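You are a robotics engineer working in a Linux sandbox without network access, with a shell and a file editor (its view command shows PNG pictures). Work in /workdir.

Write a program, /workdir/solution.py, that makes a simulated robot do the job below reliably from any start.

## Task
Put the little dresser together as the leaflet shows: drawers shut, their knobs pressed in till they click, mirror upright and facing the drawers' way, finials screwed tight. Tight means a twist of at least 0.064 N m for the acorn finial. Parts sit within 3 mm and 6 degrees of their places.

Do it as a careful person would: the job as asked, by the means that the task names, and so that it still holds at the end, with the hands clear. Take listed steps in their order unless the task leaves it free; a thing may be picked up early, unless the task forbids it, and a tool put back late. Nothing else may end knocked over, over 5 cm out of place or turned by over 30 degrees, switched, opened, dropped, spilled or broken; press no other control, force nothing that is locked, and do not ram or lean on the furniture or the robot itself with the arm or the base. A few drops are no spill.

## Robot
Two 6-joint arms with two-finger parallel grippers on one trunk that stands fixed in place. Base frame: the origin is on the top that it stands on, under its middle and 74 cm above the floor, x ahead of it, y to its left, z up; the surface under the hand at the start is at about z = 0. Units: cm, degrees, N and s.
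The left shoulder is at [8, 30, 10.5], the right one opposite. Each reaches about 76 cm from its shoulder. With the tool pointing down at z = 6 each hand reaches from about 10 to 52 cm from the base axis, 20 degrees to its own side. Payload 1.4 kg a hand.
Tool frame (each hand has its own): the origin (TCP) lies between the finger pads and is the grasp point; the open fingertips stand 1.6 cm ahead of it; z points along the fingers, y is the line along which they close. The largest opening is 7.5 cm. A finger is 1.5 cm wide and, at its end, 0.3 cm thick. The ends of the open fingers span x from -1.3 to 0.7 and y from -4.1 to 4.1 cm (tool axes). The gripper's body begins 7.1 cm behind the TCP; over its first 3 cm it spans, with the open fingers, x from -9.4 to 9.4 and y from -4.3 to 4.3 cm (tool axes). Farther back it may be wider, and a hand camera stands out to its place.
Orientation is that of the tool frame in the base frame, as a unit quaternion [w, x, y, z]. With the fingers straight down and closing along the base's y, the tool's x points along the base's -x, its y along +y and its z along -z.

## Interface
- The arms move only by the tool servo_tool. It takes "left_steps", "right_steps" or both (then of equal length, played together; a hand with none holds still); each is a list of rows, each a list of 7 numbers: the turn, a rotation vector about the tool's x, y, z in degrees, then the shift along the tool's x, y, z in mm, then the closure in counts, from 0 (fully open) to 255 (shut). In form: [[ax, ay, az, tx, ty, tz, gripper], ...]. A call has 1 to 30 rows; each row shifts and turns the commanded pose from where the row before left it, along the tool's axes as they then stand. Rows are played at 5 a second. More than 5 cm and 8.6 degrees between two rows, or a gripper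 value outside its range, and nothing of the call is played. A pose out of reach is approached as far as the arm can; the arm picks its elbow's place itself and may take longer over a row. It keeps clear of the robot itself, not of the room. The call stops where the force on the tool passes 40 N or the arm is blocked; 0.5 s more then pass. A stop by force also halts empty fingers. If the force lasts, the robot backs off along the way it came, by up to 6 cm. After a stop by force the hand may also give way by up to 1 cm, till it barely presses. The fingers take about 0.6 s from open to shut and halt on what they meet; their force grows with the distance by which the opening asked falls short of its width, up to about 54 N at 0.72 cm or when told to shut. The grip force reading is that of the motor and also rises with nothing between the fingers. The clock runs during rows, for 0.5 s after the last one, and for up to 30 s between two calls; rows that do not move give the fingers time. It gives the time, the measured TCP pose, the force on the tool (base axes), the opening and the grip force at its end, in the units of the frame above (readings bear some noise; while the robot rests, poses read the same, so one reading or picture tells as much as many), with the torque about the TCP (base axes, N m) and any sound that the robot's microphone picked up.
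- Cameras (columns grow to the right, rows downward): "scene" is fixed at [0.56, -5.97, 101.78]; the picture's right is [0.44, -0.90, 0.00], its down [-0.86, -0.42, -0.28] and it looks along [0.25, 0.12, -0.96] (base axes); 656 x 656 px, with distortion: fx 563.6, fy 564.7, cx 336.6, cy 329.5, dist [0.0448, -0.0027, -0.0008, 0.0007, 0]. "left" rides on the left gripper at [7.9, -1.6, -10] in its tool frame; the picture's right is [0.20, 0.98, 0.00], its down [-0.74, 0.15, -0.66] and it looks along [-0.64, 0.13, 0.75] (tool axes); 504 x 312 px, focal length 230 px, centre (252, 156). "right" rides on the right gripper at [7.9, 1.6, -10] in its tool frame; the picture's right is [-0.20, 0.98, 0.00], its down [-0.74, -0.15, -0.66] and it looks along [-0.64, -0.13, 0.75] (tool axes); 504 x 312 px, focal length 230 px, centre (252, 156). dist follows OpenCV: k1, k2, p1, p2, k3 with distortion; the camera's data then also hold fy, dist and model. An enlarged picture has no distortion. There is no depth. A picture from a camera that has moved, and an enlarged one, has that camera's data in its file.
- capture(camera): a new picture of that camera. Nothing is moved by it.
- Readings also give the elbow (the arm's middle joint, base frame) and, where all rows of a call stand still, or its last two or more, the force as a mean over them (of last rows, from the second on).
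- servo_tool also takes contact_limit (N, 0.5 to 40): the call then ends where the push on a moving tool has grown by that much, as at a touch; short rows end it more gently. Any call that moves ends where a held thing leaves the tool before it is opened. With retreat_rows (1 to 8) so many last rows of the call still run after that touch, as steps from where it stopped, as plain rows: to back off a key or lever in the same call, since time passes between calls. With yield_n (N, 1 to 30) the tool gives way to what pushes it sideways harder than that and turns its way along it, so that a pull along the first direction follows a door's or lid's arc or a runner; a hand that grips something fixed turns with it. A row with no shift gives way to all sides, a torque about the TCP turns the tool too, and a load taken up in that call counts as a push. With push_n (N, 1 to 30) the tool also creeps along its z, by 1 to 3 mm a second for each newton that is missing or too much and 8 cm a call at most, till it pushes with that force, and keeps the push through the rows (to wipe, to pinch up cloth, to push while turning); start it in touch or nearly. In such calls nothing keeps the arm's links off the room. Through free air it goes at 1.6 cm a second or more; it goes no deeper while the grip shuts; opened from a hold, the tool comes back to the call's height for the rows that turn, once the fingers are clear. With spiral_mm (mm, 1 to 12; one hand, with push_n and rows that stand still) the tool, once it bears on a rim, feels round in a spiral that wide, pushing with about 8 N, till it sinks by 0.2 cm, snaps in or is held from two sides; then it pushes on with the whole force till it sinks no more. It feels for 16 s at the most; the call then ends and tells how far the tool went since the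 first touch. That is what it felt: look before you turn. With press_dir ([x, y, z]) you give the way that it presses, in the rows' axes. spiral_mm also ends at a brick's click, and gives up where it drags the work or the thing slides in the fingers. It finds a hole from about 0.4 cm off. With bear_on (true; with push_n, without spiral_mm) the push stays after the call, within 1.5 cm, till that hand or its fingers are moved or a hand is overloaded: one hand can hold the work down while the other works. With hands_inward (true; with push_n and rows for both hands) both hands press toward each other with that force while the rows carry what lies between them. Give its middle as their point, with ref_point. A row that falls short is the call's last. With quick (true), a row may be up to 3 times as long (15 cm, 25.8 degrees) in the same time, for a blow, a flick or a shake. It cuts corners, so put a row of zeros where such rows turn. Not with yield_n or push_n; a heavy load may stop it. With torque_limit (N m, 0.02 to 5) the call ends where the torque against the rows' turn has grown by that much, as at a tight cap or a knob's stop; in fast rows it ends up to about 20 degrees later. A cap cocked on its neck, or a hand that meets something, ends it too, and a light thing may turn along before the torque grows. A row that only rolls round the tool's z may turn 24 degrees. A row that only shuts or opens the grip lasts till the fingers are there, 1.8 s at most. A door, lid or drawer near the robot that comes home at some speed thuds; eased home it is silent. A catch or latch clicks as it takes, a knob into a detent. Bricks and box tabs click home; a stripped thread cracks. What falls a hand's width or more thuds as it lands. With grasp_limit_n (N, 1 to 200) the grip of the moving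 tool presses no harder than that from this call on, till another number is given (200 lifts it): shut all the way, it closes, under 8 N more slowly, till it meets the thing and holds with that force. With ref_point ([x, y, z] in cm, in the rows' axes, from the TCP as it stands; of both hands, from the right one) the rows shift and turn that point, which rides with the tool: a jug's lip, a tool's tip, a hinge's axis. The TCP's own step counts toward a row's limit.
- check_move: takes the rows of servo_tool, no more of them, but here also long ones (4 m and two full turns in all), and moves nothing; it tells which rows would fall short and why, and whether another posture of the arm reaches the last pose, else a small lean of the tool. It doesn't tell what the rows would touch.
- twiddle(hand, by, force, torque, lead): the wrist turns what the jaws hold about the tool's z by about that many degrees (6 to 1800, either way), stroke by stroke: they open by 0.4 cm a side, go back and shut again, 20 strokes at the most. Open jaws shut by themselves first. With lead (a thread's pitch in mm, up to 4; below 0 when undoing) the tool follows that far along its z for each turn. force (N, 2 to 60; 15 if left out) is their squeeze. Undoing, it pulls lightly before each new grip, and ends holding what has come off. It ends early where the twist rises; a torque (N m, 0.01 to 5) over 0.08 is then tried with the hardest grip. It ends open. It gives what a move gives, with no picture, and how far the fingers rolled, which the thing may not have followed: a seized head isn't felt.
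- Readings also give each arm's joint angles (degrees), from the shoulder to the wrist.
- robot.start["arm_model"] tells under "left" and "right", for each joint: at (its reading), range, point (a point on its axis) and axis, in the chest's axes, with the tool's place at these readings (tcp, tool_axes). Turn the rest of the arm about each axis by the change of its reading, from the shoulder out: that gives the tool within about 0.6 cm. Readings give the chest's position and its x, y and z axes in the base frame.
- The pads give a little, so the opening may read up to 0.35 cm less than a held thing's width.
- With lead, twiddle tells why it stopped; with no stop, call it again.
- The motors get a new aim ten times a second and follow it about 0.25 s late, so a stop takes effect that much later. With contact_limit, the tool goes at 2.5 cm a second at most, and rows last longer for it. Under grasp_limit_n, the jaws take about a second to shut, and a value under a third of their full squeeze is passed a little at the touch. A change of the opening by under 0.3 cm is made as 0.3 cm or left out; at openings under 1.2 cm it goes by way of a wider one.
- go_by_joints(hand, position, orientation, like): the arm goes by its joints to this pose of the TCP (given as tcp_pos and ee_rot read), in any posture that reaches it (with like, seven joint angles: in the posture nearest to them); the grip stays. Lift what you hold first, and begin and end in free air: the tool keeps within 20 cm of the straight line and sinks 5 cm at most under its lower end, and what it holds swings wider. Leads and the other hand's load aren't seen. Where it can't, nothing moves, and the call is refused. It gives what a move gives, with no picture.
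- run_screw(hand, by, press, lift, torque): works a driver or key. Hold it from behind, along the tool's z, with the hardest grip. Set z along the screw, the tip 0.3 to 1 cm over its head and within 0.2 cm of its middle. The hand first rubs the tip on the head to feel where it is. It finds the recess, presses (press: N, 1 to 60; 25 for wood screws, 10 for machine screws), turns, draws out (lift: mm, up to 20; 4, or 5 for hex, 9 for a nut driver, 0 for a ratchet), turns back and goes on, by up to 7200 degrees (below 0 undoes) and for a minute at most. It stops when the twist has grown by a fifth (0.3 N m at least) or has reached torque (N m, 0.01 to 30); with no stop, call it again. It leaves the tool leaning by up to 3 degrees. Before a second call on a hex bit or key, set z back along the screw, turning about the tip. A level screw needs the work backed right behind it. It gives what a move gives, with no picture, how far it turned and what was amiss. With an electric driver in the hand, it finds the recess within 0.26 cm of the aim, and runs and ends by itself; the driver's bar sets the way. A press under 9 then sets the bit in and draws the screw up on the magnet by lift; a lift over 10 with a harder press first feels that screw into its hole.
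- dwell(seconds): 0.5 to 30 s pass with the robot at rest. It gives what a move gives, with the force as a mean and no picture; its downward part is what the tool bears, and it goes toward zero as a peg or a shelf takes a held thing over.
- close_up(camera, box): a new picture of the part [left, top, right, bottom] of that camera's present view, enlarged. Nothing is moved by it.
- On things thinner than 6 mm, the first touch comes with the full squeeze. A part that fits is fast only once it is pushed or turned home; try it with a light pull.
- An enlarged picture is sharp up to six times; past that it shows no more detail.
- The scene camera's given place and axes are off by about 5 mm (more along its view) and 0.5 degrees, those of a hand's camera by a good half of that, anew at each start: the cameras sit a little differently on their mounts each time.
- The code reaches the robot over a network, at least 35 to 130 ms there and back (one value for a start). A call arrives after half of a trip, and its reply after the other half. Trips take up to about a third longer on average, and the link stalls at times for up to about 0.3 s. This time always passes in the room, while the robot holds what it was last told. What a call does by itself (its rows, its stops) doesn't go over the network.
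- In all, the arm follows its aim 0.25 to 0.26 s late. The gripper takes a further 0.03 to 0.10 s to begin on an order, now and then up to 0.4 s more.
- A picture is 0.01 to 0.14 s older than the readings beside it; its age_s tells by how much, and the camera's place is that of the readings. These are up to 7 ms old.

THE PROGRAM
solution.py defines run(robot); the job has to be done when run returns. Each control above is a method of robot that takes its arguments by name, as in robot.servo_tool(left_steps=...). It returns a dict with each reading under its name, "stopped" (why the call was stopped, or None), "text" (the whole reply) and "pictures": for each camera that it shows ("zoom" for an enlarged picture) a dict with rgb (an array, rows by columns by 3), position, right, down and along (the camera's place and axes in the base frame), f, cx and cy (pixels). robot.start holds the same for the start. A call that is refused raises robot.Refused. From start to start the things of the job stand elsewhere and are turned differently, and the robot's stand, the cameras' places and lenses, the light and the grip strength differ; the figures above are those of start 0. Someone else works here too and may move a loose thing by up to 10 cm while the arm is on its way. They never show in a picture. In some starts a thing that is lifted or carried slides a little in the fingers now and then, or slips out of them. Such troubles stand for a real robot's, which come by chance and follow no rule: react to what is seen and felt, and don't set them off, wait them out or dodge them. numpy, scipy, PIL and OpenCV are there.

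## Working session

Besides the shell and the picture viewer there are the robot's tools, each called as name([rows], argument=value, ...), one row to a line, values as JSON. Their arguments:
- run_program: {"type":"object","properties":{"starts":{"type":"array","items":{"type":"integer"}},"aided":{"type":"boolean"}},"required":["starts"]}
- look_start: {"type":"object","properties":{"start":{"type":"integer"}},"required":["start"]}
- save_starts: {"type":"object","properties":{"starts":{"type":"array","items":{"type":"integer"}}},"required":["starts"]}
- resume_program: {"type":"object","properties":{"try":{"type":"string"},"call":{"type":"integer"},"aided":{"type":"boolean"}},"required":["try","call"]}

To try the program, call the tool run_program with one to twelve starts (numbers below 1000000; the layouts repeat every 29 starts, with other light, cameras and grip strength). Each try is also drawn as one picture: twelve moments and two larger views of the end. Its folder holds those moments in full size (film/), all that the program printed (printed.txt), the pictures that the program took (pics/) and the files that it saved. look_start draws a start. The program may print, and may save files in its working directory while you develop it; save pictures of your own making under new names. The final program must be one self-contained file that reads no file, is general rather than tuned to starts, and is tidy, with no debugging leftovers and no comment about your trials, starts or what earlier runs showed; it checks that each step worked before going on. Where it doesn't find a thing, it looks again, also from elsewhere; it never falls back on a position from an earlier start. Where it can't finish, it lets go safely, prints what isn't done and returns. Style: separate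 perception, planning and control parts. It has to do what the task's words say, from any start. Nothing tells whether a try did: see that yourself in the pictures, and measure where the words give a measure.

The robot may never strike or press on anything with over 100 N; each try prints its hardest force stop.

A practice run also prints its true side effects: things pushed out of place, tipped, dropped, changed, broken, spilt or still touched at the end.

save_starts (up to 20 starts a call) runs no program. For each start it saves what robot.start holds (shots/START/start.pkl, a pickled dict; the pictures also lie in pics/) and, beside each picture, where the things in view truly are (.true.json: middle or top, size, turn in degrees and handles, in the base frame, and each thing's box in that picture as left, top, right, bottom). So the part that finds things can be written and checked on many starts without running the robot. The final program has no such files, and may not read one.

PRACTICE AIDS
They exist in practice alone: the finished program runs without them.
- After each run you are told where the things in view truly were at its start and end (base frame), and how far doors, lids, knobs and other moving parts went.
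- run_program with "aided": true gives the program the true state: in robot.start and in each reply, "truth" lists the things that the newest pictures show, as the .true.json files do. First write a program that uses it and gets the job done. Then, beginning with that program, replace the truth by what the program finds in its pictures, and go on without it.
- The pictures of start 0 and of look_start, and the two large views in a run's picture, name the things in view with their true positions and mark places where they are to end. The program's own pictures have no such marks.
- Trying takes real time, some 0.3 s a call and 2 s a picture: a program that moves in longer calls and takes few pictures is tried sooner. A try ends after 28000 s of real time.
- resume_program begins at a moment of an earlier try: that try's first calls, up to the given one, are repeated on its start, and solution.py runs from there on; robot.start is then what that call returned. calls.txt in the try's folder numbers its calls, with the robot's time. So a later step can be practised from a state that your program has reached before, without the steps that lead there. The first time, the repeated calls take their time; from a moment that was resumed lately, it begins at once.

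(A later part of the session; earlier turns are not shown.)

run_program(starts=[203,204,205,207,208,209,217,223,226,228,229,230], aided=false)

```text
start 203: the program ran to its end; ended at 2071 s after 1110 calls; force stops 0; side effects: none; picture: runs/055_start203/film.png
truly, at the start (base frame, cm): little teal chest middle [26.8, 3.8, 4.9], turned -90.0 degrees; little drawer middle [21.5, 24.2, 2.8], turned -90.0 degrees; little drawer middle [35.0, 24.3, 2.8], turned -90.0 degrees; scalloped rail middle [26.4, -19.7, 2.4], turned -90.0 degrees; mirror post middle [19.3, -14.3, 8.4], turned -90.0 degrees; mirror post middle [19.4, -20.3, 8.4], turned 90.0 degrees; arched mirror middle [34.4, -19.7, 7.8], turned -90.0 degrees; brass drawer knob middle [20.7, 35.3, 2.4], turned -90.0 degrees; brass drawer knob middle [28.7, 35.3, 2.4], turned -90.0 degrees; acorn finial middle [16.5, -26.1, 1.8], turned 158.0 degrees; acorn finial middle [29.7, -29.8, 1.8], turned 124.0 degrees; yellow t-shirt middle [58.9, 20.6, 3.5], its own corners (two of the hem, then the upper outer ends) [[61.3, 14.6, 0.1], [56.6, 19.7, 0.1], [60.0, 31.2, 0.1], [62.8, 23.0, 0.1]], the middle of its top edge [61.0, 22.2, 7.7], 17% lying open; dresser leaflet middle [58.4, -11.0, 13.3], turned -90.0 degrees; dresser project board middle [28.7, 3.8, 1.4], turned -90.0 degrees
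truly, at the end (base frame, cm): little teal chest middle [34.2, 3.8, 4.9], turned -92.0 degrees; little drawer middle [32.6, -1.4, 4.6], turned -92.0 degrees; little drawer middle [33.0, 9.1, 4.6], turned -92.0 degrees; scalloped rail middle [36.2, 3.7, 8.9], turned -92.0 degrees; mirror post middle [36.5, 12.1, 15.0], turned -92.0 degrees; mirror post middle [35.9, -4.6, 15.0], turned 88.0 degrees; arched mirror middle [36.2, 3.6, 18.6], turned -92.0 degrees; brass drawer knob middle [27.0, 9.3, 4.6], turned -92.0 degrees; brass drawer knob middle [26.6, -1.2, 4.6], turned -92.0 degrees; acorn finial middle [35.9, -5.2, 23.4], turned -150.0 degrees; acorn finial middle [36.5, 12.6, 23.4], turned 161.0 degrees; dresser project board middle [28.7, 3.8, 1.4], turned -90.0 degrees; yellow t-shirt middle [58.9, 20.6, 3.5], its own corners (two of the hem, then the upper outer ends) [[61.3, 14.6, 0.1], [56.6, 19.7, 0.1], [60.0, 31.2, 0.1], [62.8, 23.0, 0.1]], the middle of its top edge [61.0, 22.2, 7.7], 17% lying open; dresser leaflet middle [58.4, -11.0, 13.3], turned -90.0 degrees
[1110 2070s] end pics 391 cpu 145 wall 3545

start 204: the program ran to its end; ended at 2464 s after 1368 calls; force stops 0; side effects: none; picture: runs/055_start204/film.png
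truly, at the start (base frame, cm): little teal chest middle [27.3, 4.7, 4.9], turned -117.0 degrees; little drawer middle [23.7, 24.6, 2.8], turned -90.0 degrees; little drawer middle [37.2, 24.5, 2.8], turned -90.0 degrees; scalloped rail middle [27.9, -19.4, 2.4], turned -90.0 degrees; mirror post middle [21.0, -13.8, 8.4], turned -90.0 degrees; mirror post middle [20.9, -19.8, 8.4], turned 90.0 degrees; arched mirror middle [35.9, -19.4, 7.8], turned -90.0 degrees; brass drawer knob middle [23.2, 35.7, 2.4], turned -90.0 degrees; brass drawer knob middle [31.2, 35.6, 2.4], turned -90.0 degrees; acorn finial middle [15.8, -25.8, 1.8], turned 169.0 degrees; acorn finial middle [24.4, -21.4, 1.8], turned 123.0 degrees; yellow t-shirt middle [58.9, 20.6, 3.5], its own corners (two of the hem, then the upper outer ends) [[61.3, 14.6, 0.1], [56.6, 19.7, 0.1], [60.0, 31.2, 0.1], [62.8, 23.0, 0.1]], the middle of its top edge [61.0, 22.2, 7.7], 17% lying open; dresser leaflet middle [59.1, -9.8, 13.3], turned -89.0 degrees; dresser project board middle [30.6, 4.1, 1.4], turned -90.0 degrees
truly, at the end (base frame, cm): little teal chest middle [36.3, 3.9, 4.9], turned -105.0 degrees; little drawer middle [33.5, -0.9, 4.6], turned -105.0 degrees; little drawer middle [36.4, 9.4, 4.6], turned -105.0 degrees; scalloped rail middle [38.2, 3.3, 8.9], turned -105.0 degrees; mirror post middle [40.5, 11.3, 15.0], turned -105.0 degrees; mirror post middle [36.0, -4.7, 15.0], turned 75.0 degrees; arched mirror middle [38.3, 3.2, 18.6], turned -105.0 degrees; brass drawer knob middle [30.6, 11.0, 4.6], turned -105.0 degrees; brass drawer knob middle [27.7, 0.7, 4.6], turned 75.0 degrees; acorn finial middle [35.9, -5.2, 23.4], turned -124.0 degrees; acorn finial middle [40.6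, 11.8, 23.4], turned 132.0 degrees; dresser project board middle [30.6, 4.1, 1.4], turned -90.0 degrees; yellow t-shirt middle [58.9, 20.6, 3.5], its own corners (two of the hem, then the upper outer ends) [[61.3, 14.6, 0.1], [56.6, 19.7, 0.1], [60.0, 31.2, 0.1], [62.8, 23.0, 0.1]], the middle of its top edge [61.0, 22.2, 7.7], 17% lying open; dresser leaflet middle [59.1, -9.8, 13.3], turned -89.0 degrees
[25] chest: the drawer has been moved
[264] knob 1: the knob did not click
[299] knob 1: the knob is not where it was
[1368 2464s] end pics 503 cpu 207 wall 4282

start 205: the program ran to its end; ended at 2074 s after 1083 calls; force stops 0; side effects: none; picture: runs/055_start205/film.png
truly, at the start (base frame, cm): little teal chest middle [28.9, -2.8, 4.9], turned -177.0 degrees; little drawer middle [22.9, 23.0, 2.8], turned -90.0 degrees; little drawer middle [36.4, 23.0, 2.8], turned -90.0 degrees; scalloped rail middle [27.5, -21.0, 2.4], turned -90.0 degrees; mirror post middle [20.5, -15.5, 8.4], turned -90.0 degrees; mirror post middle [20.5, -21.5, 8.4], turned 90.0 degrees; arched mirror middle [35.5, -21.0, 7.8], turned -90.0 degrees; brass drawer knob middle [22.3, 34.1, 2.4], turned -90.0 degrees; brass drawer knob middle [30.3, 34.1, 2.4], turned -90.0 degrees; acorn finial middle [17.0, -25.3, 1.8], turned -67.0 degrees; acorn finial middle [30.5, -20.1, 1.8], turned 165.0 degrees; yellow t-shirt middle [58.9, 20.6, 3.5], its own corners (two of the hem, then the upper outer ends) [[61.3, 14.6, 0.1], [56.6, 19.7, 0.1], [60.0, 31.2, 0.1], [62.8, 23.0, 0.1]], the middle of its top edge [61.0, 22.2, 7.7], 17% lying open; dresser leaflet middle [59.3, -10.2, 13.3], turned -89.0 degrees; dresser project board middle [30.0, 2.5, 1.4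], turned -90.0 degrees
truly, at the end (base frame, cm): little teal chest middle [35.4, 2.3, 4.9], turned -92.0 degrees; little drawer middle [33.9, -3.0, 4.6], turned -92.0 degrees; little drawer middle [34.2, 7.7, 4.6], turned -92.0 degrees; scalloped rail middle [37.4, 2.2, 8.9], turned -92.0 degrees; mirror post middle [37.7, 10.6, 15.0], turned -92.0 degrees; mirror post middle [37.2, -6.1, 15.0], turned 88.0 degrees; arched mirror middle [37.5, 2.1, 18.6], turned -92.0 degrees; brass drawer knob middle [28.2, 7.8, 4.6], turned -92.0 degrees; brass drawer knob middle [27.9, -2.8, 4.6], turned -92.0 degrees; acorn finial middle [37.2, -6.6, 23.4], turned 173.0 degrees; acorn finial middle [37.8, 11.1, 23.4], turned 167.0 degrees; dresser project board middle [30.0, 2.5, 1.4], turned -90.0 degrees; yellow t-shirt middle [58.9, 20.6, 3.5], its own corners (two of the hem, then the upper outer ends) [[61.3, 14.6, 0.1], [56.6, 19.7, 0.1], [60.0, 31.2, 0.1], [62.8, 23.0, 0.1]], the middle of its top edge [61.0, 22.2, 7.7], 17% lying open; dresser leaflet middle [59.3, -10.2, 13.3], turned -89.0 degrees
[1083 2074s] end pics 382 cpu 137 wall 3808

start 207: the program ran to its end; ended at 2207 s after 1207 calls; force stops 0; side effects: none; picture: runs/055_start207/film.png
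truly, at the start (base frame, cm): little teal chest middle [31.2, 11.9, 4.9], turned 180.0 degrees; little drawer middle [23.8, 26.9, 2.8], turned -91.0 degrees; little drawer middle [37.3, 26.6, 2.8], turned -91.0 degrees; scalloped rail middle [27.4, -17.2, 2.4], turned -91.0 degrees; mirror post middle [20.5, -11.6, 8.4], turned -91.0 degrees; mirror post middle [20.4, -17.6, 8.4], turned 89.0 degrees; arched mirror middle [35.4, -17.4, 7.8], turned -91.0 degrees; brass drawer knob middle [31.4, 37.8, 2.4], turned -91.0 degrees; acorn finial middle [16.3, -20.8, 1.8], turned 59.0 degrees; acorn finial middle [19.2, -34.2, 1.2], turned -41.0 degrees; yellow t-shirt middle [58.9, 20.6, 3.5], its own corners (two of the hem, then the upper outer ends) [[61.3, 14.6, 0.1], [56.6, 19.7, 0.1], [60.0, 31.2, 0.1], [62.8, 23.0, 0.1]], the middle of its top edge [61.0, 22.2, 7.7], 17% lying open; dresser leaflet middle [58.7, -13.6, 13.3], turned -90.0 degrees; dresser project board middle [30.4, 6.2, 1.4], turned -91.0 degrees
truly, at the end (base frame, cm): little teal chest middle [34.6, 6.2, 4.9], turned -94.0 degrees; little drawer middle [32.9, 1.1, 4.6], turned -94.0 degrees; little drawer middle [33.7, 11.6, 4.6], turned -94.0 degrees; scalloped rail middle [36.6, 6.0, 8.9], turned -94.0 degrees; mirror post middle [37.3, 14.3, 15.0], turned -94.0 degrees; mirror post middle [36.1, -2.2, 15.0], turned 86.0 degrees; arched mirror middle [36.7, 6.0, 18.6], turned -94.0 degrees; brass drawer knob middle [27.7, 12.0, 4.6], turned -94.0 degrees; brass drawer knob middle [26.9, 1.5, 4.6], turned -94.0 degrees; acorn finial middle [37.3, 14.8, 23.4], turned -174.0 degrees; acorn finial middle [36.1, -2.7, 23.4], turned -130.0 degrees; dresser project board middle [30.5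, 6.3, 1.4], turned -91.0 degrees; dresser leaflet middle [58.7, -13.6, 13.3], turned -90.0 degrees; yellow t-shirt middle [58.9, 20.6, 3.5], its own corners (two of the hem, then the upper outer ends) [[61.3, 14.6, 0.1], [56.6, 19.7, 0.1], [60.0, 31.2, 0.1], [62.8, 23.0, 0.1]], the middle of its top edge [61.0, 22.2, 7.7], 17% lying open
[669] mirror: the mirror would not go in
[1207 2206s] end pics 428 cpu 129 wall 3902

start 208: the program ran to its end; ended at 2781 s after 1568 calls; force stops 0; side effects: none; picture: runs/055_start208/film.png
truly, at the start (base frame, cm): little teal chest middle [31.2, 1.8, 4.9], turned -84.0 degrees; little drawer middle [28.0, 20.3, 2.8], turned -92.0 degrees; little drawer middle [41.5, 19.9, 2.8], turned -92.0 degrees; scalloped rail middle [31.3, -23.7, 2.4], turned -92.0 degrees; mirror post middle [24.4, -18.1, 8.4], turned -92.0 degrees; mirror post middle [23.4, -23.6, 8.3], turned 88.0 degrees; arched mirror middle [39.3, -24.0, 7.8], turned -92.0 degrees; brass drawer knob middle [27.8, 31.4, 2.4], turned -92.0 degrees; brass drawer knob middle [35.7, 31.2, 2.4], turned -92.0 degrees; acorn finial middle [17.8, -29.3, 1.3], turned -119.0 degrees; acorn finial middle [30.7, -37.2, 1.3], turned -106.0 degrees; yellow t-shirt middle [63.9, 15.6, 3.5], its own corners (two of the hem, then the upper outer ends) [[66.3, 9.6, 0.1], [61.6, 14.7, 0.1], [65.0, 26.2, 0.1], [67.8, 18.0, 0.1]], the middle of its top edge [66.0, 17.2, 7.7], 17% lying open; dresser project board middle [34.5, -0.4, 1.4], turned -92.0 degrees; dresser leaflet middle [63.0, -14.7, 13.3], turned -89.0 degrees; doll armchair middle [19.0, -26.5, -21.8], turned -90.0 degrees; armchair leaflet middle [49.5, -26.6, -21.2], turned 0.0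 degrees
truly, at the end (base frame, cm): little teal chest middle [33.8, -2.9, 4.9], turned -94.0 degrees; little drawer middle [32.0, -8.1, 4.6], turned -94.0 degrees; little drawer middle [32.8, 2.5, 4.6], turned -94.0 degrees; scalloped rail middle [35.8, -3.1, 8.9], turned 85.0 degrees; mirror post middle [36.5, 5.2, 15.0], turned -96.0 degrees; mirror post middle [35.2, -11.4, 15.0], turned 86.0 degrees; arched mirror middle [35.8, -3.3, 18.6], turned -94.0 degrees; brass drawer knob middle [26.9, 2.9, 4.6], turned -94.0 degrees; brass drawer knob middle [26.1, -7.6, 4.6], turned -94.0 degrees; acorn finial middle [36.5, 5.7, 23.4], turned 165.0 degrees; acorn finial middle [35.2, -12.0, 23.4], turned -145.0 degrees; dresser project board middle [34.5, -0.4, 1.4], turned -92.0 degrees; dresser leaflet middle [63.0, -14.7, 13.3], turned -89.0 degrees; yellow t-shirt middle [63.9, 15.6, 3.5], its own corners (two of the hem, then the upper outer ends) [[66.3, 9.6, 0.1], [61.6, 14.7, 0.1], [65.0, 26.2, 0.1], [67.8, 18.0, 0.1]], the middle of its top edge [66.0, 17.2, 7.7], 17% lying open; doll armchair middle [19.0, -26.5, -21.8], turned -90.0 degrees
[51] chest: the chest is not where it was
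[87] chest: the knob has been moved
[138] drawer 1: the drawer is not where it was
[251] drawer 2: the drawer is not where it was
[381] knob 1: the knob has been moved
[490] knob 2: the knob is not where it was
[754] rail: the rail would not go in
[908] post 2: the post is not where it was
[1568 2781s] end pics 637 cpu 263 wall 4711

start 209: the program ran to its end; ended at 2476 s after 1304 calls; force stops 0; side effects: none; picture: runs/055_start209/film.png
truly, at the start (base frame, cm): little teal chest middle [31.1, 4.0, 4.9], turned 142.0 degrees; little drawer middle [22.9, 26.0, 2.8], turned -90.0 degrees; little drawer middle [36.4, 26.0, 2.8], turned -90.0 degrees; scalloped rail middle [27.5, -18.0, 2.4], turned -90.0 degrees; mirror post middle [20.5, -12.5, 8.4], turned -90.0 degrees; arched mirror middle [35.5, -18.0, 7.8], turned -90.0 degrees; brass drawer knob middle [22.3, 37.0, 2.4], turned -90.0 degrees; brass drawer knob middle [30.3, 37.0, 2.4], turned -90.0 degrees; acorn finial middle [27.0, -32.9, 1.2], turned -87.0 degrees; yellow t-shirt middle [58.9, 20.6, 3.5], its own corners (two of the hem, then the upper outer ends) [[61.3, 14.6, 0.1], [56.6, 19.7, 0.1], [60.0, 31.2, 0.1], [62.8, 23.0, 0.1]], the middle of its top edge [61.0, 22.2, 7.7], 17% lying open; dresser leaflet middle [59.5, -14.4, 13.3], turned -90.0 degrees; dresser project board middle [30.0, 5.5, 1.4], turned -90.0 degrees; spindle middle [19.8, -26.3, -16.7], turned 90.0 degrees; armchair leaflet middle [44.5, -21.6, -21.2], turned 0.0 degrees; doll armchair middle [14.0, -21.5, -21.8], turned -90.0 degrees
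truly, at the end (base frame, cm): little teal chest middle [34.6, 5.6, 4.9], turned -95.0 degrees; little drawer middle [32.7, 0.5, 4.6], turned -95.0 degrees; little drawer middle [33.7, 10.9, 4.6], turned -95.0 degrees; scalloped rail middle [36.6, 5.3, 8.9], turned -95.0 degrees; mirror post middle [37.4, 13.7, 15.0], turned -96.0 degrees; mirror post middle [35.9, -2.9, 15.0], turned 85.0 degrees; arched mirror middle [36.7, 5.5, 18.6], turned -95.0 degrees; brass drawer knob middle [27.8, 11.5, 4.6], turned -95.0 degrees; brass drawer knob middle [26.7, 1.1, 4.6], turned -95.0 degrees; acorn finial middle [37.5, 14.2, 23.4], turned 30.0 degrees; acorn finial middle [35.8, -3.5, 23.4], turned -92.0 degrees; dresser project board middle [29.9, 5.5, 1.4], turned -90.0 degrees; yellow t-shirt middle [58.9, 20.6, 3.5], its own corners (two of the hem, then the upper outer ends) [[61.3, 14.6, 0.1], [56.6, 19.7, 0.1], [60.0, 31.2, 0.1], [62.8, 23.0, 0.1]], the middle of its top edge [61.0, 22.2, 7.7], 17% lying open; dresser leaflet middle [59.5, -14.4, 13.3], turned -90.0 degrees; spindle middle [19.8, -26.3, -16.7], turned 90.0 degrees
[101] chest: the chest has been moved
[753] mirror: the mirror would not go in
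[1304 2476s] end pics 490 cpu 272 wall 4072

start 217: the program ran to its end; ended at 2132 s after 1096 calls; force stops 0; side effects: none; picture: runs/055_start217/film.png
truly, at the start (base frame, cm): little teal chest middle [26.4, 10.9, 4.9], turned -168.0 degrees; little drawer middle [22.9, 26.0, 2.8], turned -90.0 degrees; little drawer middle [36.4, 26.0, 2.8], turned -90.0 degrees; scalloped rail middle [27.5, -18.0, 2.4], turned -90.0 degrees; mirror post middle [20.5, -18.5, 8.4], turned 90.0 degrees; arched mirror middle [35.5, -18.0, 7.8], turned -90.0 degrees; brass drawer knob middle [22.3, 37.0, 2.4], turned -90.0 degrees; brass drawer knob middle [30.3, 37.0, 2.4], turned -90.0 degrees; acorn finial middle [11.7, -28.8, 1.2], turned 162.0 degrees; acorn finial middle [30.8, -7.2, 1.8], turned 72.0 degrees; yellow t-shirt middle [58.9, 20.6, 3.5], its own corners (two of the hem, then the upper outer ends) [[61.3, 14.6, 0.1], [56.6, 19.7, 0.1], [60.0, 31.2, 0.1], [62.8, 23.0, 0.1]], the middle of its top edge [61.0, 22.2, 7.7], 17% lying open; dresser leaflet middle [59.5, -13.1, 13.3], turned -89.0 degrees; dresser project board middle [30.0, 5.5, 1.4], turned -90.0 degrees; armchair leaflet middle [44.5, -21.6, -21.2], turned 0.0 degrees; doll armchair middle [14.0, -21.5, -21.8], turned -90.0 degrees
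truly, at the end (base frame, cm): little teal chest middle [34.3, 5.5, 4.9], turned -91.0 degrees; little drawer middle [32.8, 0.3, 4.6], turned -91.0 degrees; little drawer middle [33.1, 10.8, 4.6], turned -91.0 degrees; mirror post middle [36.6, 13.8, 15.0], turned -91.0 degrees; mirror post middle [36.2, -2.8, 15.0], turned 88.0 degrees; arched mirror middle [36.4, 5.6, 18.6], turned -91.0 degrees; brass drawer knob middle [27.1, 11.0, 4.6], turned -91.0 degrees; brass drawer knob middle [26.8, 0.5, 4.6], turned -91.0 degrees; acorn finial middle [36.2, -3.3, 23.4], turned -155.0 degrees; acorn finial middle [36.6, 14.3, 23.4], turned -157.0 degrees; dresser project board middle [30.0, 5.6, 1.4], turned -90.0 degrees; yellow t-shirt middle [58.9, 20.6, 3.5], its own corners (two of the hem, then the upper outer ends) [[61.3, 14.6, 0.1], [56.6, 19.7, 0.1], [60.0, 31.2, 0.1], [62.8, 23.0, 0.1]], the middle of its top edge [61.0, 22.2, 7.7], 17% lying open; dresser leaflet middle [59.5, -13.1, 13.3], turned -89.0 degrees
[238] knob 1: the fingers find no hold on the chest
[838] finial 2: a move was cut short: the arm would meet the robot's body
[1093 2132s] end pics 403 cpu 214 wall 3604

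start 223: the program ran to its end; ended at 1847 s after 1014 calls; force stops 0; side effects: none; picture: runs/055_start223/film.png
truly, at the start (base frame, cm): little teal chest middle [31.8, 6.8, 4.9], turned -86.0 degrees; little drawer middle [25.3, 26.9, 2.8], turned -86.0 degrees; little drawer middle [38.7, 27.8, 2.8], turned -86.0 degrees; scalloped rail middle [32.7, -16.7, 2.4], turned -86.0 degrees; mirror post middle [25.3, -11.7, 8.4], turned -86.0 degrees; mirror post middle [25.7, -17.7, 8.4], turned 94.0 degrees; arched mirror middle [40.7, -16.2, 7.8], turned -86.0 degrees; brass drawer knob middle [31.9, 38.4, 2.4], turned -86.0 degrees; acorn finial middle [21.3, -24.3, 1.8], turned -151.0 degrees; acorn finial middle [33.1, -26.0, 1.8], turned 154.0 degrees; yellow t-shirt middle [63.9, 20.6, 3.5], its own corners (two of the hem, then the upper outer ends) [[66.3, 14.6, 0.1], [61.6, 19.7, 0.1], [65.0, 31.2, 0.1], [67.8, 23.0, 0.1]], the middle of its top edge [66.0, 22.2, 7.7], 17% lying open; dresser project board middle [33.6, 6.9, 1.4], turned -86.0 degrees; dresser leaflet middle [63.0, -14.0, 13.3], turned -90.0 degrees
truly, at the end (base frame, cm): little teal chest middle [33.9, 7.3, 4.9], turned -88.0 degrees; little drawer middle [32.7, 2.0, 4.6], turned -88.0 degrees; little drawer middle [32.4, 12.5, 4.6], turned -88.0 degrees; scalloped rail middle [36.0, 7.3, 8.9], turned -88.0 degrees; mirror post middle [35.7, 15.7, 15.0], turned -88.0 degrees; mirror post middle [36.3, -1.0, 15.0], turned 92.0 degrees; arched mirror middle [36.0, 7.5, 18.6], turned -88.0 degrees; brass drawer knob middle [26.4, 12.3, 4.6], turned -88.0 degrees; brass drawer knob middle [26.8, 1.8, 4.6], turned -88.0 degrees; acorn finial middle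 [36.3, -1.5, 23.4], turned -145.0 degrees; acorn finial middle [35.7, 16.2, 23.4], turned -174.0 degrees; dresser project board middle [33.5, 7.0, 1.4], turned -86.0 degrees; dresser leaflet middle [63.0, -14.0, 13.3], turned -90.0 degrees; yellow t-shirt middle [63.9, 20.6, 3.5], its own corners (two of the hem, then the upper outer ends) [[66.3, 14.6, 0.1], [61.6, 19.7, 0.1], [65.0, 31.2, 0.1], [67.8, 23.0, 0.1]], the middle of its top edge [66.0, 22.2, 7.7], 17% lying open
[332] knob 2: a pose is out of reach
[1014 1847s] end pics 359 cpu 124 wall 3361

start 226: the program ran to its end; ended at 1949 s after 1078 calls; force stops 0; side effects: none; picture: runs/055_start226/film.png
truly, at the start (base frame, cm): little teal chest middle [26.2, 3.7, 4.9], turned 162.0 degrees; little drawer middle [22.4, 26.0, 2.8], turned -89.0 degrees; little drawer middle [35.9, 26.2, 2.8], turned -89.0 degrees; scalloped rail middle [27.5, -17.9, 2.4], turned -89.0 degrees; mirror post middle [20.4, -12.5, 8.4], turned -89.0 degrees; mirror post middle [20.5, -18.5, 8.4], turned 91.0 degrees; arched mirror middle [35.5, -17.9, 7.8], turned -89.0 degrees; brass drawer knob middle [21.7, 37.0, 2.4], turned -89.0 degrees; brass drawer knob middle [29.7, 37.1, 2.4], turned -89.0 degrees; acorn finial middle [11.2, -18.8, 1.2], turned 179.0 degrees; acorn finial middle [22.4, -25.7, 1.8], turned -160.0 degrees; yellow t-shirt middle [58.9, 20.6, 3.5], its own corners (two of the hem, then the upper outer ends) [[61.3, 14.6, 0.1], [56.6, 19.7, 0.1], [60.0, 31.2, 0.1], [62.8, 23.0, 0.1]], the middle of its top edge [61.0, 22.2, 7.7], 17% lying open; dresser leaflet middle [58.3, -12.5, 13.3], turned -91.0 degrees; dresser project board middle [29.7, 5.6, 1.4], turned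 -89.0 degrees
truly, at the end (base frame, cm): little teal chest middle [35.0, 5.9, 4.9], turned -91.0 degrees; little drawer middle [33.6, 0.6, 4.6], turned -91.0 degrees; little drawer middle [33.7, 11.1, 4.6], turned -91.0 degrees; scalloped rail middle [37.0, 5.8, 8.9], turned -91.0 degrees; mirror post middle [37.2, 14.2, 15.0], turned -90.0 degrees; mirror post middle [37.0, -2.5, 15.0], turned 89.0 degrees; arched mirror middle [37.1, 5.9, 18.6], turned -91.0 degrees; brass drawer knob middle [27.7, 11.2, 4.6], turned -91.0 degrees; brass drawer knob middle [27.6, 0.7, 4.6], turned -91.0 degrees; acorn finial middle [37.2, 14.6, 23.4], turned -179.0 degrees; acorn finial middle [37.0, -3.0, 23.4], turned -141.0 degrees; dresser project board middle [29.8, 5.6, 1.4], turned -89.0 degrees; dresser leaflet middle [58.3, -12.5, 13.3], turned -91.0 degrees; yellow t-shirt middle [58.9, 20.6, 3.5], its own corners (two of the hem, then the upper outer ends) [[61.3, 14.6, 0.1], [56.6, 19.7, 0.1], [60.0, 31.2, 0.1], [62.8, 23.0, 0.1]], the middle of its top edge [61.0, 22.2, 7.7], 17% lying open
[509] mirror: the mirror or its seat is not where it was
[1078 1949s] end pics 392 cpu 132 wall 3466

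start 228: the program ran to its end; ended at 2659 s after 1236 calls; force stops 0; side effects: none; picture: runs/055_start228/film.png
truly, at the start (base frame, cm): little teal chest middle [38.7, 3.8, 4.9], turned -16.0 degrees; little drawer middle [28.6, 20.9, 2.8], turned -90.0 degrees; little drawer middle [42.1, 21.1, 2.8], turned -89.0 degrees; scalloped rail middle [33.5, -23.1, 2.4], turned -90.0 degrees; mirror post middle [26.4, -17.6, 8.4], turned -90.0 degrees; mirror post middle [26.5, -22.7, 8.3], turned 90.0 degrees; arched mirror middle [41.5, -23.0, 7.8], turned -90.0 degrees; brass drawer knob middle [27.9, 32.0, 2.4], turned -90.0 degrees; brass drawer knob middle [35.9, 32.0, 2.4], turned -88.0 degrees; acorn finial middle [16.1, -26.5, 1.2], turned -111.0 degrees; acorn finial middle [29.3, -36.8, 1.2], turned -42.0 degrees; yellow t-shirt middle [63.9, 15.6, 3.5], its own corners (two of the hem, then the upper outer ends) [[66.3, 9.6, 0.1], [61.6, 14.7, 0.1], [65.0, 26.2, 0.1], [67.8, 18.0, 0.1]], the middle of its top edge [66.0, 17.2, 7.7], 17% lying open; dresser project board middle [35.8, 0.5, 1.4], turned -90.0 degrees; dresser leaflet middle [63.5, -16.4, 13.3], turned -90.0 degrees; doll armchair middle [19.0, -26.5, -21.8], turned -90.0 degrees; armchair leaflet middle [49.5, -26.6, -21.2], turned 0.0 degrees
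truly, at the end (base frame, cm): little teal chest middle [35.6, 0.7, 4.9], turned -88.0 degrees; little drawer middle [34.4, -4.6, 4.6], turned -88.0 degrees; little drawer middle [34.0, 6.0, 4.6], turned -88.0 degrees; scalloped rail middle [37.6, 0.7, 8.9], turned -88.0 degrees; mirror post middle [37.3, 9.0, 15.0], turned -89.0 degrees; mirror post middle [37.9, -7.5, 15.0], turned 92.0 degrees; arched mirror middle [37.5, 0.7, 18.6], turned -88.0 degrees; brass drawer knob middle [28.4, -4.8, 4.6], turned -88.0 degrees; acorn finial middle [16.1, -26.5, 1.2], turned -111.0 degrees; acorn finial middle [37.3, 9.4, 23.4], turned 172.0 degrees; doll armchair middle [19.0, -26.5, -21.8], turned -90.0 degrees; lazy susan leaflet middle [20.4, 17.0, -21.2], turned -90.0 degrees; dresser project board middle [35.8, 0.6, 1.4], turned -90.0 degrees
[840] finial 2: the finial was not found
[906] finial 2: the finial was not found
[972] finial 2: the finial was not found
[1038] finial 2: the finial was not found
[1104] finial 2: the finial was not found
[1170] finial 2: the finial was not found
[1236] finial 2: the finial was not found
[1236 2658s] FAILED finial 2 Trouble('finial 2 failed')
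[1236 2658s] end pics 518 cpu 289 wall 3607

start 229: the program ran to its end; ended at 1984 s after 1031 calls; force stops 0; side effects: none; picture: runs/055_start229/film.png
truly, at the start (base frame, cm): little teal chest middle [33.0, 2.8, 4.9], turned 176.0 degrees; little drawer middle [25.4, 21.7, 2.8], turned -88.0 degrees; little drawer middle [38.9, 22.1, 2.8], turned -88.0 degrees; scalloped rail middle [31.5, -22.2, 2.4], turned -88.0 degrees; mirror post middle [24.3, -16.9, 8.4], turned -88.0 degrees; mirror post middle [24.5, -22.0, 8.3], turned 92.0 degrees; arched mirror middle [39.5, -21.9, 7.8], turned -88.0 degrees; brass drawer knob middle [24.4, 32.6, 2.4], turned -88.0 degrees; brass drawer knob middle [32.4, 32.9, 2.4], turned -88.0 degrees; acorn finial middle [25.7, -27.3, 1.8], turned -80.0 degrees; yellow t-shirt middle [63.9, 15.6, 3.5], its own corners (two of the hem, then the upper outer ends) [[66.3, 9.6, 0.1], [61.6, 14.7, 0.1], [65.0, 26.2, 0.1], [67.8, 18.0, 0.1]], the middle of its top edge [66.0, 17.2, 7.7], 17% lying open; dresser project board middle [33.2, 1.4, 1.4], turned -88.0 degrees; dresser leaflet middle [63.4, -18.6, 13.3], turned -88.0 degrees
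truly, at the end (base frame, cm): little teal chest middle [35.0, 1.6, 4.9], turned -90.0 degrees; little drawer middle [33.6, -3.6, 4.6], turned -90.0 degrees; little drawer middle [33.7, 6.9, 4.6], turned -90.0 degrees; scalloped rail middle [37.0, 1.6, 8.9], turned -90.0 degrees; mirror post middle [37.1, 10.0, 15.0], turned -90.0 degrees; mirror post middle [37.0, -6.8, 15.0], turned 89.0 degrees; arched mirror middle [37.1, 1.8, 18.6], turned -90.0 degrees; brass drawer knob middle [27.7, 7.0, 4.6], turned -90.0 degrees; brass drawer knob middle [27.6, -3.6, 4.6], turned -90.0 degrees; acorn finial middle [37.1, 10.5, 23.4], turned 163.0 degrees; acorn finial middle [37.0, -7.4, 23.4], turned -149.0 degrees; dresser project board middle [33.2, 1.5, 1.4], turned -88.0 degrees; dresser leaflet middle [63.4, -18.6, 13.3], turned -88.0 degrees; yellow t-shirt middle [63.9, 15.6, 3.5], its own corners (two of the hem, then the upper outer ends) [[66.3, 9.6, 0.1], [61.6, 14.7, 0.1], [65.0, 26.2, 0.1], [67.8, 18.0, 0.1]], the middle of its top edge [66.0, 17.2, 7.7], 17% lying open
[1031 1984s] end pics 365 cpu 136 wall 3431

start 230: the program ran to its end; ended at 2263 s after 1245 calls; force stops 0; side effects: none; picture: runs/055_start230/film.png
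truly, at the start (base frame, cm): little teal chest middle [25.9, 1.1, 4.9], turned -89.0 degrees; little drawer middle [20.2, 21.5, 2.8], turned -89.0 degrees; little drawer middle [33.7, 21.8, 2.8], turned -89.0 degrees; scalloped rail middle [25.8, -22.4, 2.4], turned -89.0 degrees; mirror post middle [18.7, -17.0, 8.4], turned -89.0 degrees; mirror post middle [18.9, -23.0, 8.4], turned 91.0 degrees; arched mirror middle [33.8, -22.2, 7.8], turned -89.0 degrees; brass drawer knob middle [19.4, 32.5, 2.4], turned -89.0 degrees; acorn finial middle [15.2, -20.2, 1.8], turned 51.0 degrees; acorn finial middle [28.0, -33.3, 1.8], turned 176.0 degrees; dresser leaflet middle [58.9, -16.8, 13.3], turned -88.0 degrees; yellow t-shirt middle [58.9, 15.6, 3.5], its own corners (two of the hem, then the upper outer ends) [[61.3, 9.6, 0.1], [56.6, 14.7, 0.1], [60.0, 26.2, 0.1], [62.8, 18.0, 0.1]], the middle of its top edge [61.0, 17.2, 7.7], 17% lying open; top rail middle [19.8, -26.5, -8.5], turned -90.0 degrees; dresser project board middle [27.8, 1.2, 1.4], turned -89.0 degrees; split spindle middle [19.8, -28.1, -16.7], turned 90.0 degrees; spindle middle [19.8, -31.3, -16.7], turned 90.0 degrees
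truly, at the end (base frame, cm): little teal chest middle [34.5, 1.1, 4.9], turned -91.0 degrees; little drawer middle [33.0, -4.1, 4.6], turned -91.0 degrees; little drawer middle [33.2, 6.3, 4.6], turned -91.0 degrees; scalloped rail middle [36.5, 1.0, 8.9], turned -91.0 degrees; mirror post middle [36.7, 9.3, 15.0], turned -91.0 degrees; mirror post middle [36.3, -7.3, 15.0], turned 89.0 degrees; arched mirror middle [36.6, 0.9, 18.6], turned -91.0 degrees; brass drawer knob middle [27.2, 6.5, 4.6], turned -91.0 degrees; brass drawer knob middle [27.0, -4.0, 4.6], turned -91.0 degrees; acorn finial middle [36.7, 9.8, 23.4], turned 137.0 degrees; acorn finial middle [36.3, -7.8, 23.4], turned -126.0 degrees; top rail middle [19.8, -26.5, -8.5], turned -90.0 degrees; dresser leaflet middle [58.9, -16.8, 13.3], turned -88.0 degrees; dresser project board middle [27.8, 1.3, 1.4], turned -89.0 degrees; spindle middle [19.8, -31.3, -16.7], turned 90.0 degrees; split spindle middle [19.8, -28.1, -16.7], turned 90.0 degrees
[25] chest: the chest has been moved
[985] finial 2: the finial would not go in
[1245 2263s] end pics 472 cpu 186 wall 4074
```

```bash
cd /workdir; cat dev/lg.sh; head -60 runs/055_start228/log.txt | grep -v glide | cut -c1-170; awk -F'[][ ]' '$2>=770 && $2<=842' runs/055_start228/log.txt | grep -v glide | cut -c1-150 | head -70
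```

```text
#!/bin/bash
# lg.sh RUN FROMCALL TOCALL [grep -v pattern]
awk -v a=$2 -v b=$3 '/^\[/{n=substr($1,2)+0; if(n>=a&&n<=b)print}' /workdir/runs/$1/log.txt | grep -v "${4:-zzzz}" | sed 's/  */ /g; s/\[ /[/g; s/ \]/]/g' | cut -c1-${5:-190}
[0 0s] == survey
[0 0s]   measure 1 drawer ev 0.00/0 mv 0.00/0.0 ABSENT drawer ev 0.86/320 mv 0.03/0.5 rail ev 0.00/0 mv 0.00/0.0 ABSENT post ev 0.00/0 mv 0.00/0.0 ABSENT post ev 0.00/0 m
[0 0s]   measure 1 drawer ev 0.00/0 mv 0.00/0.0 ABSENT drawer ev 0.00/0 mv 0.00/0.0 ABSENT rail ev 0.81/89 mv 0.07/0.6 post ev 0.76/109 mv 0.03/0.5 post ev 0.70/264 mv 0.
[0 0s]   measure 1 drawer ev 0.00/0 mv 0.00/0.0 ABSENT drawer ev 0.86/320 mv 0.01/0.0 rail ev 0.00/0 mv 0.00/0.0 ABSENT post ev 0.00/0 mv 0.00/0.0 ABSENT post ev 0.00/0 m
[0 0s]   measure 1 drawer ev 0.00/0 mv 0.00/0.0 ABSENT drawer ev 0.00/0 mv 0.00/0.0 ABSENT rail ev 0.78/90 mv 0.02/0.3 post ev 0.77/114 mv 0.02/0.2 post ev 0.71/267 mv 0.
[0 0s]   measure 1 drawer ev 0.00/0 mv 0.00/0.0 ABSENT drawer ev 0.86/320 mv 0.02/0.0 rail ev 0.00/0 mv 0.00/0.0 ABSENT post ev 0.00/0 mv 0.00/0.0 ABSENT post ev 0.00/0 m
[0 0s]   measure 1 drawer ev 0.00/0 mv 0.00/0.0 ABSENT drawer ev 0.00/0 mv 0.00/0.0 ABSENT rail ev 0.80/91 mv 0.02/0.3 post ev 0.76/105 mv 0.02/0.1 post ev 0.71/266 mv 0.
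[0 0s]  find chest True [38.76  3.76  5.5 ] cpu 3.0
[0 0s]  find finial False [ 28.  -23.4   2.3] cpu 3.2
[0 0s]  find finial False [ 28.  -23.4   2.3] cpu 2.8
[1 18s]  travel left to [27.55 29.88 19.31] q [  0. -28.  22. -24.   0.   0.] left [ 0.1   0.21 -0.22  0.17  0.24 -0.07] cpu 0.0
[2 20s]  travel right to [ 27.45 -30.    19.26] q [  0. -28.  22. -24.   0.   0.] left [-0.23  0.15 -0.2  -0.11  0.46  0.77] cpu 0.0
[6 20s]   measure 4  hands 0.25/0.3 0.16/0.3 cpu 0.2
[6 20s]  find finial True [ 29.45 -36.89   1.23] cpu 7.2
[7 33s]  travel right to [ 29.36 -37.01   6.31] q [-31.  11.  21. -21.  11. -45.] left [ 0.34 -0.15  0.09 -0.05 -0.04 -0.57] cpu 0.0
[8 33s]   measure 1 finial ev 0.82/50 mv 0.19/6.3 hands 0.00/0.0 0.23/0.3 cpu 0.1
[9 33s]  orient finial 0.83 [ 29.4  -36.9    1.17] [0.14 0.97 0.19] was [0.13 0.97 0.2 ]
[9 33s]   measure 2 finial ev 0.83/179 mv 0.04/0.9 hands 0.00/0.0 0.02/0.0 cpu 0.1
[10 40s]  travel right to [ 27.54 -29.82  19.4 ] q [  0. -28.  22. -24.   0.   0.] left [-0.06  0.23 -0.03  0.04 -0.67 -0.32] cpu 0.0
[14 40s]   measure 4  hands 0.05/0.0 0.11/0.4 cpu 0.2
[14 40s]  find finial False [ 28.  -23.4   2.3] cpu 7.7
[16 40s]   measure 2  hands 0.00/0.0 0.00/0.0 cpu 0.1
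[16 40s]  find finial False [ 28.  -23.4   2.3] cpu 1.1
[16 40s]   near limit right [ 74.5 -21.   21.2  -2.7 -28.9  65. ]
[18 61s]  travel right to [ 20.86 -17.17   8.82] q [ 75.  -7.  41. -21. -28.  65.] left [-0.36 -0.35  0.14  0.03 -0.17  1.01] cpu 0.1
[19 61s]   measure 1  hands 0.00/0.0 0.10/0.8 cpu 0.0
[19 61s]  find finial False [ 28.  -23.4   2.3] cpu 0.8
[19 61s]   near limit right [46.9  7.6 -5.5 -3.1 -5.8 22.5]
[20 68s]  travel right to [ 26.52 -12.59   6.37] q [ 47.  22.   7. -15.  -5.  21.] left [-0.83  0.65 -0.42  0.45  0.79 -0.55] cpu 0.1
[21 68s]   measure 1  hands 0.00/0.0 0.16/0.3 cpu 0.0
[21 68s]  find finial False [ 28.  -23.4   2.3] cpu 0.9
[21 68s]   near limit right [-25.1 -22.8  10.7  -2.3   5.  -19.2]
[23 79s]  travel right to [ 21.92 -34.71   5.13] q [-26.   2.  34. -22.   5. -19.] left [ 1.05 -0.2   0.08 -0.38 -0.68 -1.6 ] cpu 0.2
[24 79s]   measure 1  hands 0.00/0.0 0.06/0.1 cpu 0.0
[24 79s]  find finial False [ 28.  -23.4   2.3] cpu 0.6
[25 84s]  travel right to [ 35.24 -34.4    5.14] q [-25.   7.  29. -35.  15. -88.] left [ 0.12 -0.16  0.33 -0.22 -0.17 -1.07] cpu 0.0
[26 84s]   measure 1  hands 0.00/0.0 0.17/0.5 cpu 0.0
[26 84s]  find finial False [ 28.  -23.4   2.3] cpu 0.9
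[29 102s]  travel right to [ 51.15 -15.34  15.08] q [ 30.  12.  10. -59. -20. 106.] left [-0.2  -0.97 -0.3  -0.06 -0.67  0.77] cpu 0.1
[30 102s]   measure 1  hands 0.00/0.0 0.16/0.3 cpu 0.1
[30 102s]  find finial False [ 28.  -23.4   2.3] cpu 0.5
[31 107s]  travel right to [ 48.71 -36.99  14.02] q [  1.  25. -14. -17. -14. 114.] left [-0.42  0.22  0.41  0.16  0.09  0.65] cpu 0.1
[32 107s]   measure 1  hands 0.00/0.0 0.13/0.3 cpu 0.0
[32 107s]  find finial False [ 28.  -23.4   2.3] cpu 0.4
[34 117s]  travel left to [21.86  0.63  5.56] q [-75.  25.   4. -22.  13. -61.] left [-0.11 -0.    0.14  0.01  0.31 -0.38] cpu 0.1
[35 117s]   measure 1  hands 0.62/0.9 0.00/0.0 cpu 0.1
[35 117s]  find finial False [ 28.  -23.4   2.3] cpu 0.1
[35 117s]   near limit right [ -9.4 -12.8  32.6  -3.1   5.   80.9]
[36 121s]  travel right to [ 18.22 -34.85   6.48] q [-10.   0.  36.  -6.   5.  81.] left [-0.54  0.52 -0.4   0.26 -0.08 -0.75] cpu 0.1
[37 121s]   measure 1  hands 0.00/0.0 0.28/0.7 cpu 0.0
[37 121s]  find finial False [ 28.  -23.4   2.3] cpu 0.3
[38 125s]  travel left to [33.39  1.19 14.42] q [-64.  27. -12. -12.  30. -86.] left [-0.02  0.17  0.02 -0.46  0.2   0.14] cpu 0.1
[39 125s]   measure 1  hands 0.25/0.4 0.00/0.0 cpu 0.1
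[39 125s]  find finial False [ 28.  -23.4   2.3] cpu 0.2
[40 130s]  travel right to [ -0.63 -44.55  12.2 ] q [-76. -11.  36.  -7. -24.  52.] left [-0.25 -0.17 -0.09 -0.51 -0.49 -0.2 ] cpu 0.0
[41 130s]   measure 1  hands 0.00/0.0 0.14/0.5 cpu 0.0
[41 130s]  find finial False [ 28.  -23.4   2.3] cpu 0.2
[42 133s]  travel left to [46.79  1.34 14.62] q [ -49.   39.  -32.  -16.   29. -108.] left [-0.18 -0.11  0.54  0.02 -0.38  0.09] cpu 0.0
[43 133s]   measure 1  hands 0.11/0.4 0.00/0.0 cpu 0.0
[43 133s]  find finial False [ 28.  -23.4   2.3] cpu 0.7
[771 1424s]   gap left 3.9 None -> 4.0 0.1
[772 1429s]  stroke 25 20 0.237 short 0.05
[773 1429s]   measure 1 finial ev 0.85/121 mv 0.03/0.2 chest ev 0.00/0 mv 0.02/0.1 ABSENT mirror ev 0.00/0 mv 0.02/0.1 ABSENT post ev 0.84/120 mv 0.03
[774 1432s]   gap left 0 21 -> 2.27 17.0
[779 1444s]   gap left 4.0 None -> 4.07 0.1
[780 1449s]  stroke 25 21 0.213 short 0.05
[783 1455s] == finial 2
[784 1460s]  travel left to [27.34 29.61 19.14] q [  0. -28.  22. -24.   0.   0.] left [ 1.55  1.17 -1.24  0.67 -0.95 -0.94] cpu 0.1
[785 1464s]  travel right to [ 27.38 -30.    19.4 ] q [  0. -28.  22. -24.   0.   0.] left [-0.18  0.4  -0.05 -0.29  0.33  0.5 ] cpu 0.0
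[789 1464s]   measure 4  hands 0.06/0.1 0.06/0.1 cpu 0.2
[789 1464s]  find finial False [ 28.  -23.4   2.3] cpu 6.4
[791 1464s]   measure 2  hands 0.00/0.0 0.00/0.0 cpu 0.1
[791 1464s]  find finial False [ 28.  -23.4   2.3] cpu 1.4
[792 1477s]  travel right to [ 22.02 -17.52   5.03] q [ 21.   4.  33. -25.  10. -42.] left [ 0.16 -0.37  0.15  0.1  -0.46 -0.37] cpu 0.0
[793 1477s]   measure 1  hands 0.00/0.0 0.15/0.4 cpu 0.1
[793 1477s]  find finial False [ 28.  -23.4   2.3] cpu 0.8
[794 1481s]  travel right to [ 34.9  -17.26   5.14] q [ 10.  22.  10. -24.  13. -61.] left [-0.41  0.29 -0.13  0.11  0.13  0.18] cpu 0.1
[795 1481s]   measure 1  hands 0.00/0.0 0.10/0.3 cpu 0.1
[795 1481s]  find finial False [ 28.  -23.4   2.3] cpu 1.1
[795 1481s]   near limit right [-27.4  15.1  18.5  -4.    6.5 -16.1]
[796 1487s]  travel right to [ 22.69 -35.45   4.93] q [-29.  19.  23. -13.   8. -15.] left [ 0.2   0.18 -0.55 -0.15  0.17 -0.19] cpu 0.1
[797 1487s]   measure 1  hands 0.00/0.0 0.05/0.0 cpu 0.0
[797 1487s]  find finial False [ 28.  -23.4   2.3] cpu 0.7
[798 1490s]  travel right to [ 35.36 -34.52   5.05] q [-12.  30.  -2. -13.   3. -11.] left [-0.01 -0.1   0.33  0.3  -0.09 -0.03] cpu 0.0
[799 1490s]   measure 1  hands 0.00/0.0 0.08/0.2 cpu 0.0
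[799 1490s]  find finial False [ 28.  -23.4   2.3] cpu 0.7
[800 1494s]  travel right to [ 44.33 -19.73   7.94] q [ -1.  26.   1. -37.  32. -41.] left [ 0.22  0.08  0.19 -0.39  0.29 -0.15] cpu 0.1
[801 1494s]   measure 1  hands 0.00/0.0 0.19/0.3 cpu 0.0
[801 1494s]  find finial False [ 28.  -23.4   2.3] cpu 0.9
[802 1500s]  travel right to [ 47.36 -35.23   4.52] q [ -24.   26.   11.  -44.   29. -104.] left [-0.03 -0.47 -0.26  0.13 -0.14 -0.12] cpu 0.0
[803 1500s]   measure 1  hands 0.00/0.0 0.15/0.3 cpu 0.0
[803 1500s]  find finial False [ 28.  -23.4   2.3] cpu 0.8
[803 1500s]   near limit left [-73.9  23.3 -12.9  -3.8  14.9 -60.7]
[805 1512s]  travel left to [22.51  0.49  5.38] q [-75.  25.   4. -22.  13. -61.] left [-1.32 -0.82  1.09  0.    0.84  0.68] cpu 0.1
[806 1512s]   measure 1  hands 0.10/0.4 0.00/0.0 cpu 0.0
[806 1512s]  find finial False [ 28.  -23.4   2.3] cpu 0.1
[806 1512s]   near limit right [ 50.3 -34.7 -14.2 -82.5  43.8 -83.2]
[809 1530s]  travel right to [  0.59 -16.61   8.51] q [  95.  -34.   48.  -14.    0. -101.] left [ 0.24 -0.89  0.96 -0.02 -0.16  0.28] cpu 0.3
[810 1530s]   measure 1  hands 0.00/0.0 0.03/0.1 cpu 0.0
[810 1530s]  find finial False [ 28.  -23.4   2.3] cpu 0.1
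[811 1532s]  travel left to [23.79  7.31  9.72] q [-74.  18.  10. -12.  26. -58.] left [-0.18 -0.9  -0.3   0.35  0.6   0.77] cpu 0.0
[812 1532s]   measure 1  hands 0.11/0.1 0.00/0.0 cpu 0.0
[812 1532s]  find finial False [ 28.  -23.4   2.3] cpu 0.1
[812 1532s]   near limit right [-18.2 -30.6  34.   -2.6   5.1 -50.1]
[814 1543s]  travel right to [ 13.42 -36.48   6.19] q [-66. -16.  47. -18.   7. -29.] left [ 0.33  1.16 -0.98 -0.52  0.07 -0.15] cpu 0.1
[815 1543s]   measure 1  hands 0.00/0.0 0.02/0.1 cpu 0.0
[815 1543s]  find finial False [ 28.  -23.4   2.3] cpu 0.2
[817 1555s]  travel left to [47.25  3.2   5.66] q [-33.  51. -42. -19. -11. -46.] left [ 0.13  0.51  1.13 -0.7   0.08 -0.41] cpu 0.3
[818 1555s]   measure 1  hands 0.22/0.4 0.00/0.0 cpu 0.1
[818 1555s]  find finial False [ 28.  -23.4   2.3] cpu 0.7
[821 1574s]  travel left to [ 9.35 -3.57 14.73] q [-63. -11.  34. -53. -30.  89.] left [ 0.01 -0.59 -0.57  0.75 -0.1   0.42] cpu 0.6
[822 1574s]   measure 1  hands 0.23/0.5 0.00/0.0 cpu 0.0
[822 1574s]  find finial False [ 28.  -23.4   2.3] cpu 0.1
[822 1574s]   near limit left [ -6.9  -6.9  17.4  -1.6 -18.9  42.2]
[823 1580s]  travel left to [22.67 18.66  5.37] q [ -7.  11.  31. -20. -21.  42.] left [ 0.98  0.14 -0.35  0.08  0.02 -1.21] cpu 0.1
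[824 1580s]   measure 1  hands 0.26/0.5 0.00/0.0 cpu 0.0
[824 1580s]  find finial False [ 28.  -23.4   2.3] cpu 0.1
[825 1582s]  travel left to [35.05 18.27  5.76] q [ -8.  20.  11. -24. -13.  61.] left [-0.03  0.46  0.05  0.15 -0.23 -0.47] cpu 0.0
[826 1582s]   measure 1  hands 0.17/0.4 0.00/0.0 cpu 0.0
[826 1582s]  find finial False [ 28.  -23.4   2.3] cpu 0.1
[826 1582s]   near limit left [ -7.8  11.4  -9.4  -1.9 -13.   62.8]
[827 1588s]  travel left to [43.42 19.5   7.95] q [  4.   8.  32. -68. -32.  86.] left [ 0.75 -0.16 -0.36 -0.14 -1.04 -0.08] cpu 0.1
[828 1588s]   measure 1  hands 0.19/0.2 0.00/0.0 cpu 0.0
[828 1588s]  find finial False [ 28.  -23.4   2.3] cpu 0.1
[829 1592s]  travel left to [ 8.75 13.56 15.62] q [-28. -30.  44. -12. -41.  38.] left [-0.01  0.29  0.11  0.47  1.12 -0.57] cpu 0.0
[830 1592s]   measure 1  hands 0.19/0.6 0.00/0.0 cpu 0.1
[830 1592s]  find finial False [ 28.  -23.4   2.3] cpu 0.1
[833 1607s]  travel left to [21.86 34.1   5.32] q [-14.   6.  37. -20.  19. -38.] left [-0.16 -0.64  0.06 -0.71  0.92  0.75] cpu 0.1
[834 1607s]   measure 1  hands 0.10/0.4 0.00/0.0 cpu 0.0
[834 1607s]  find finial False [ 28.  -23.4   2.3] cpu 0.1
```

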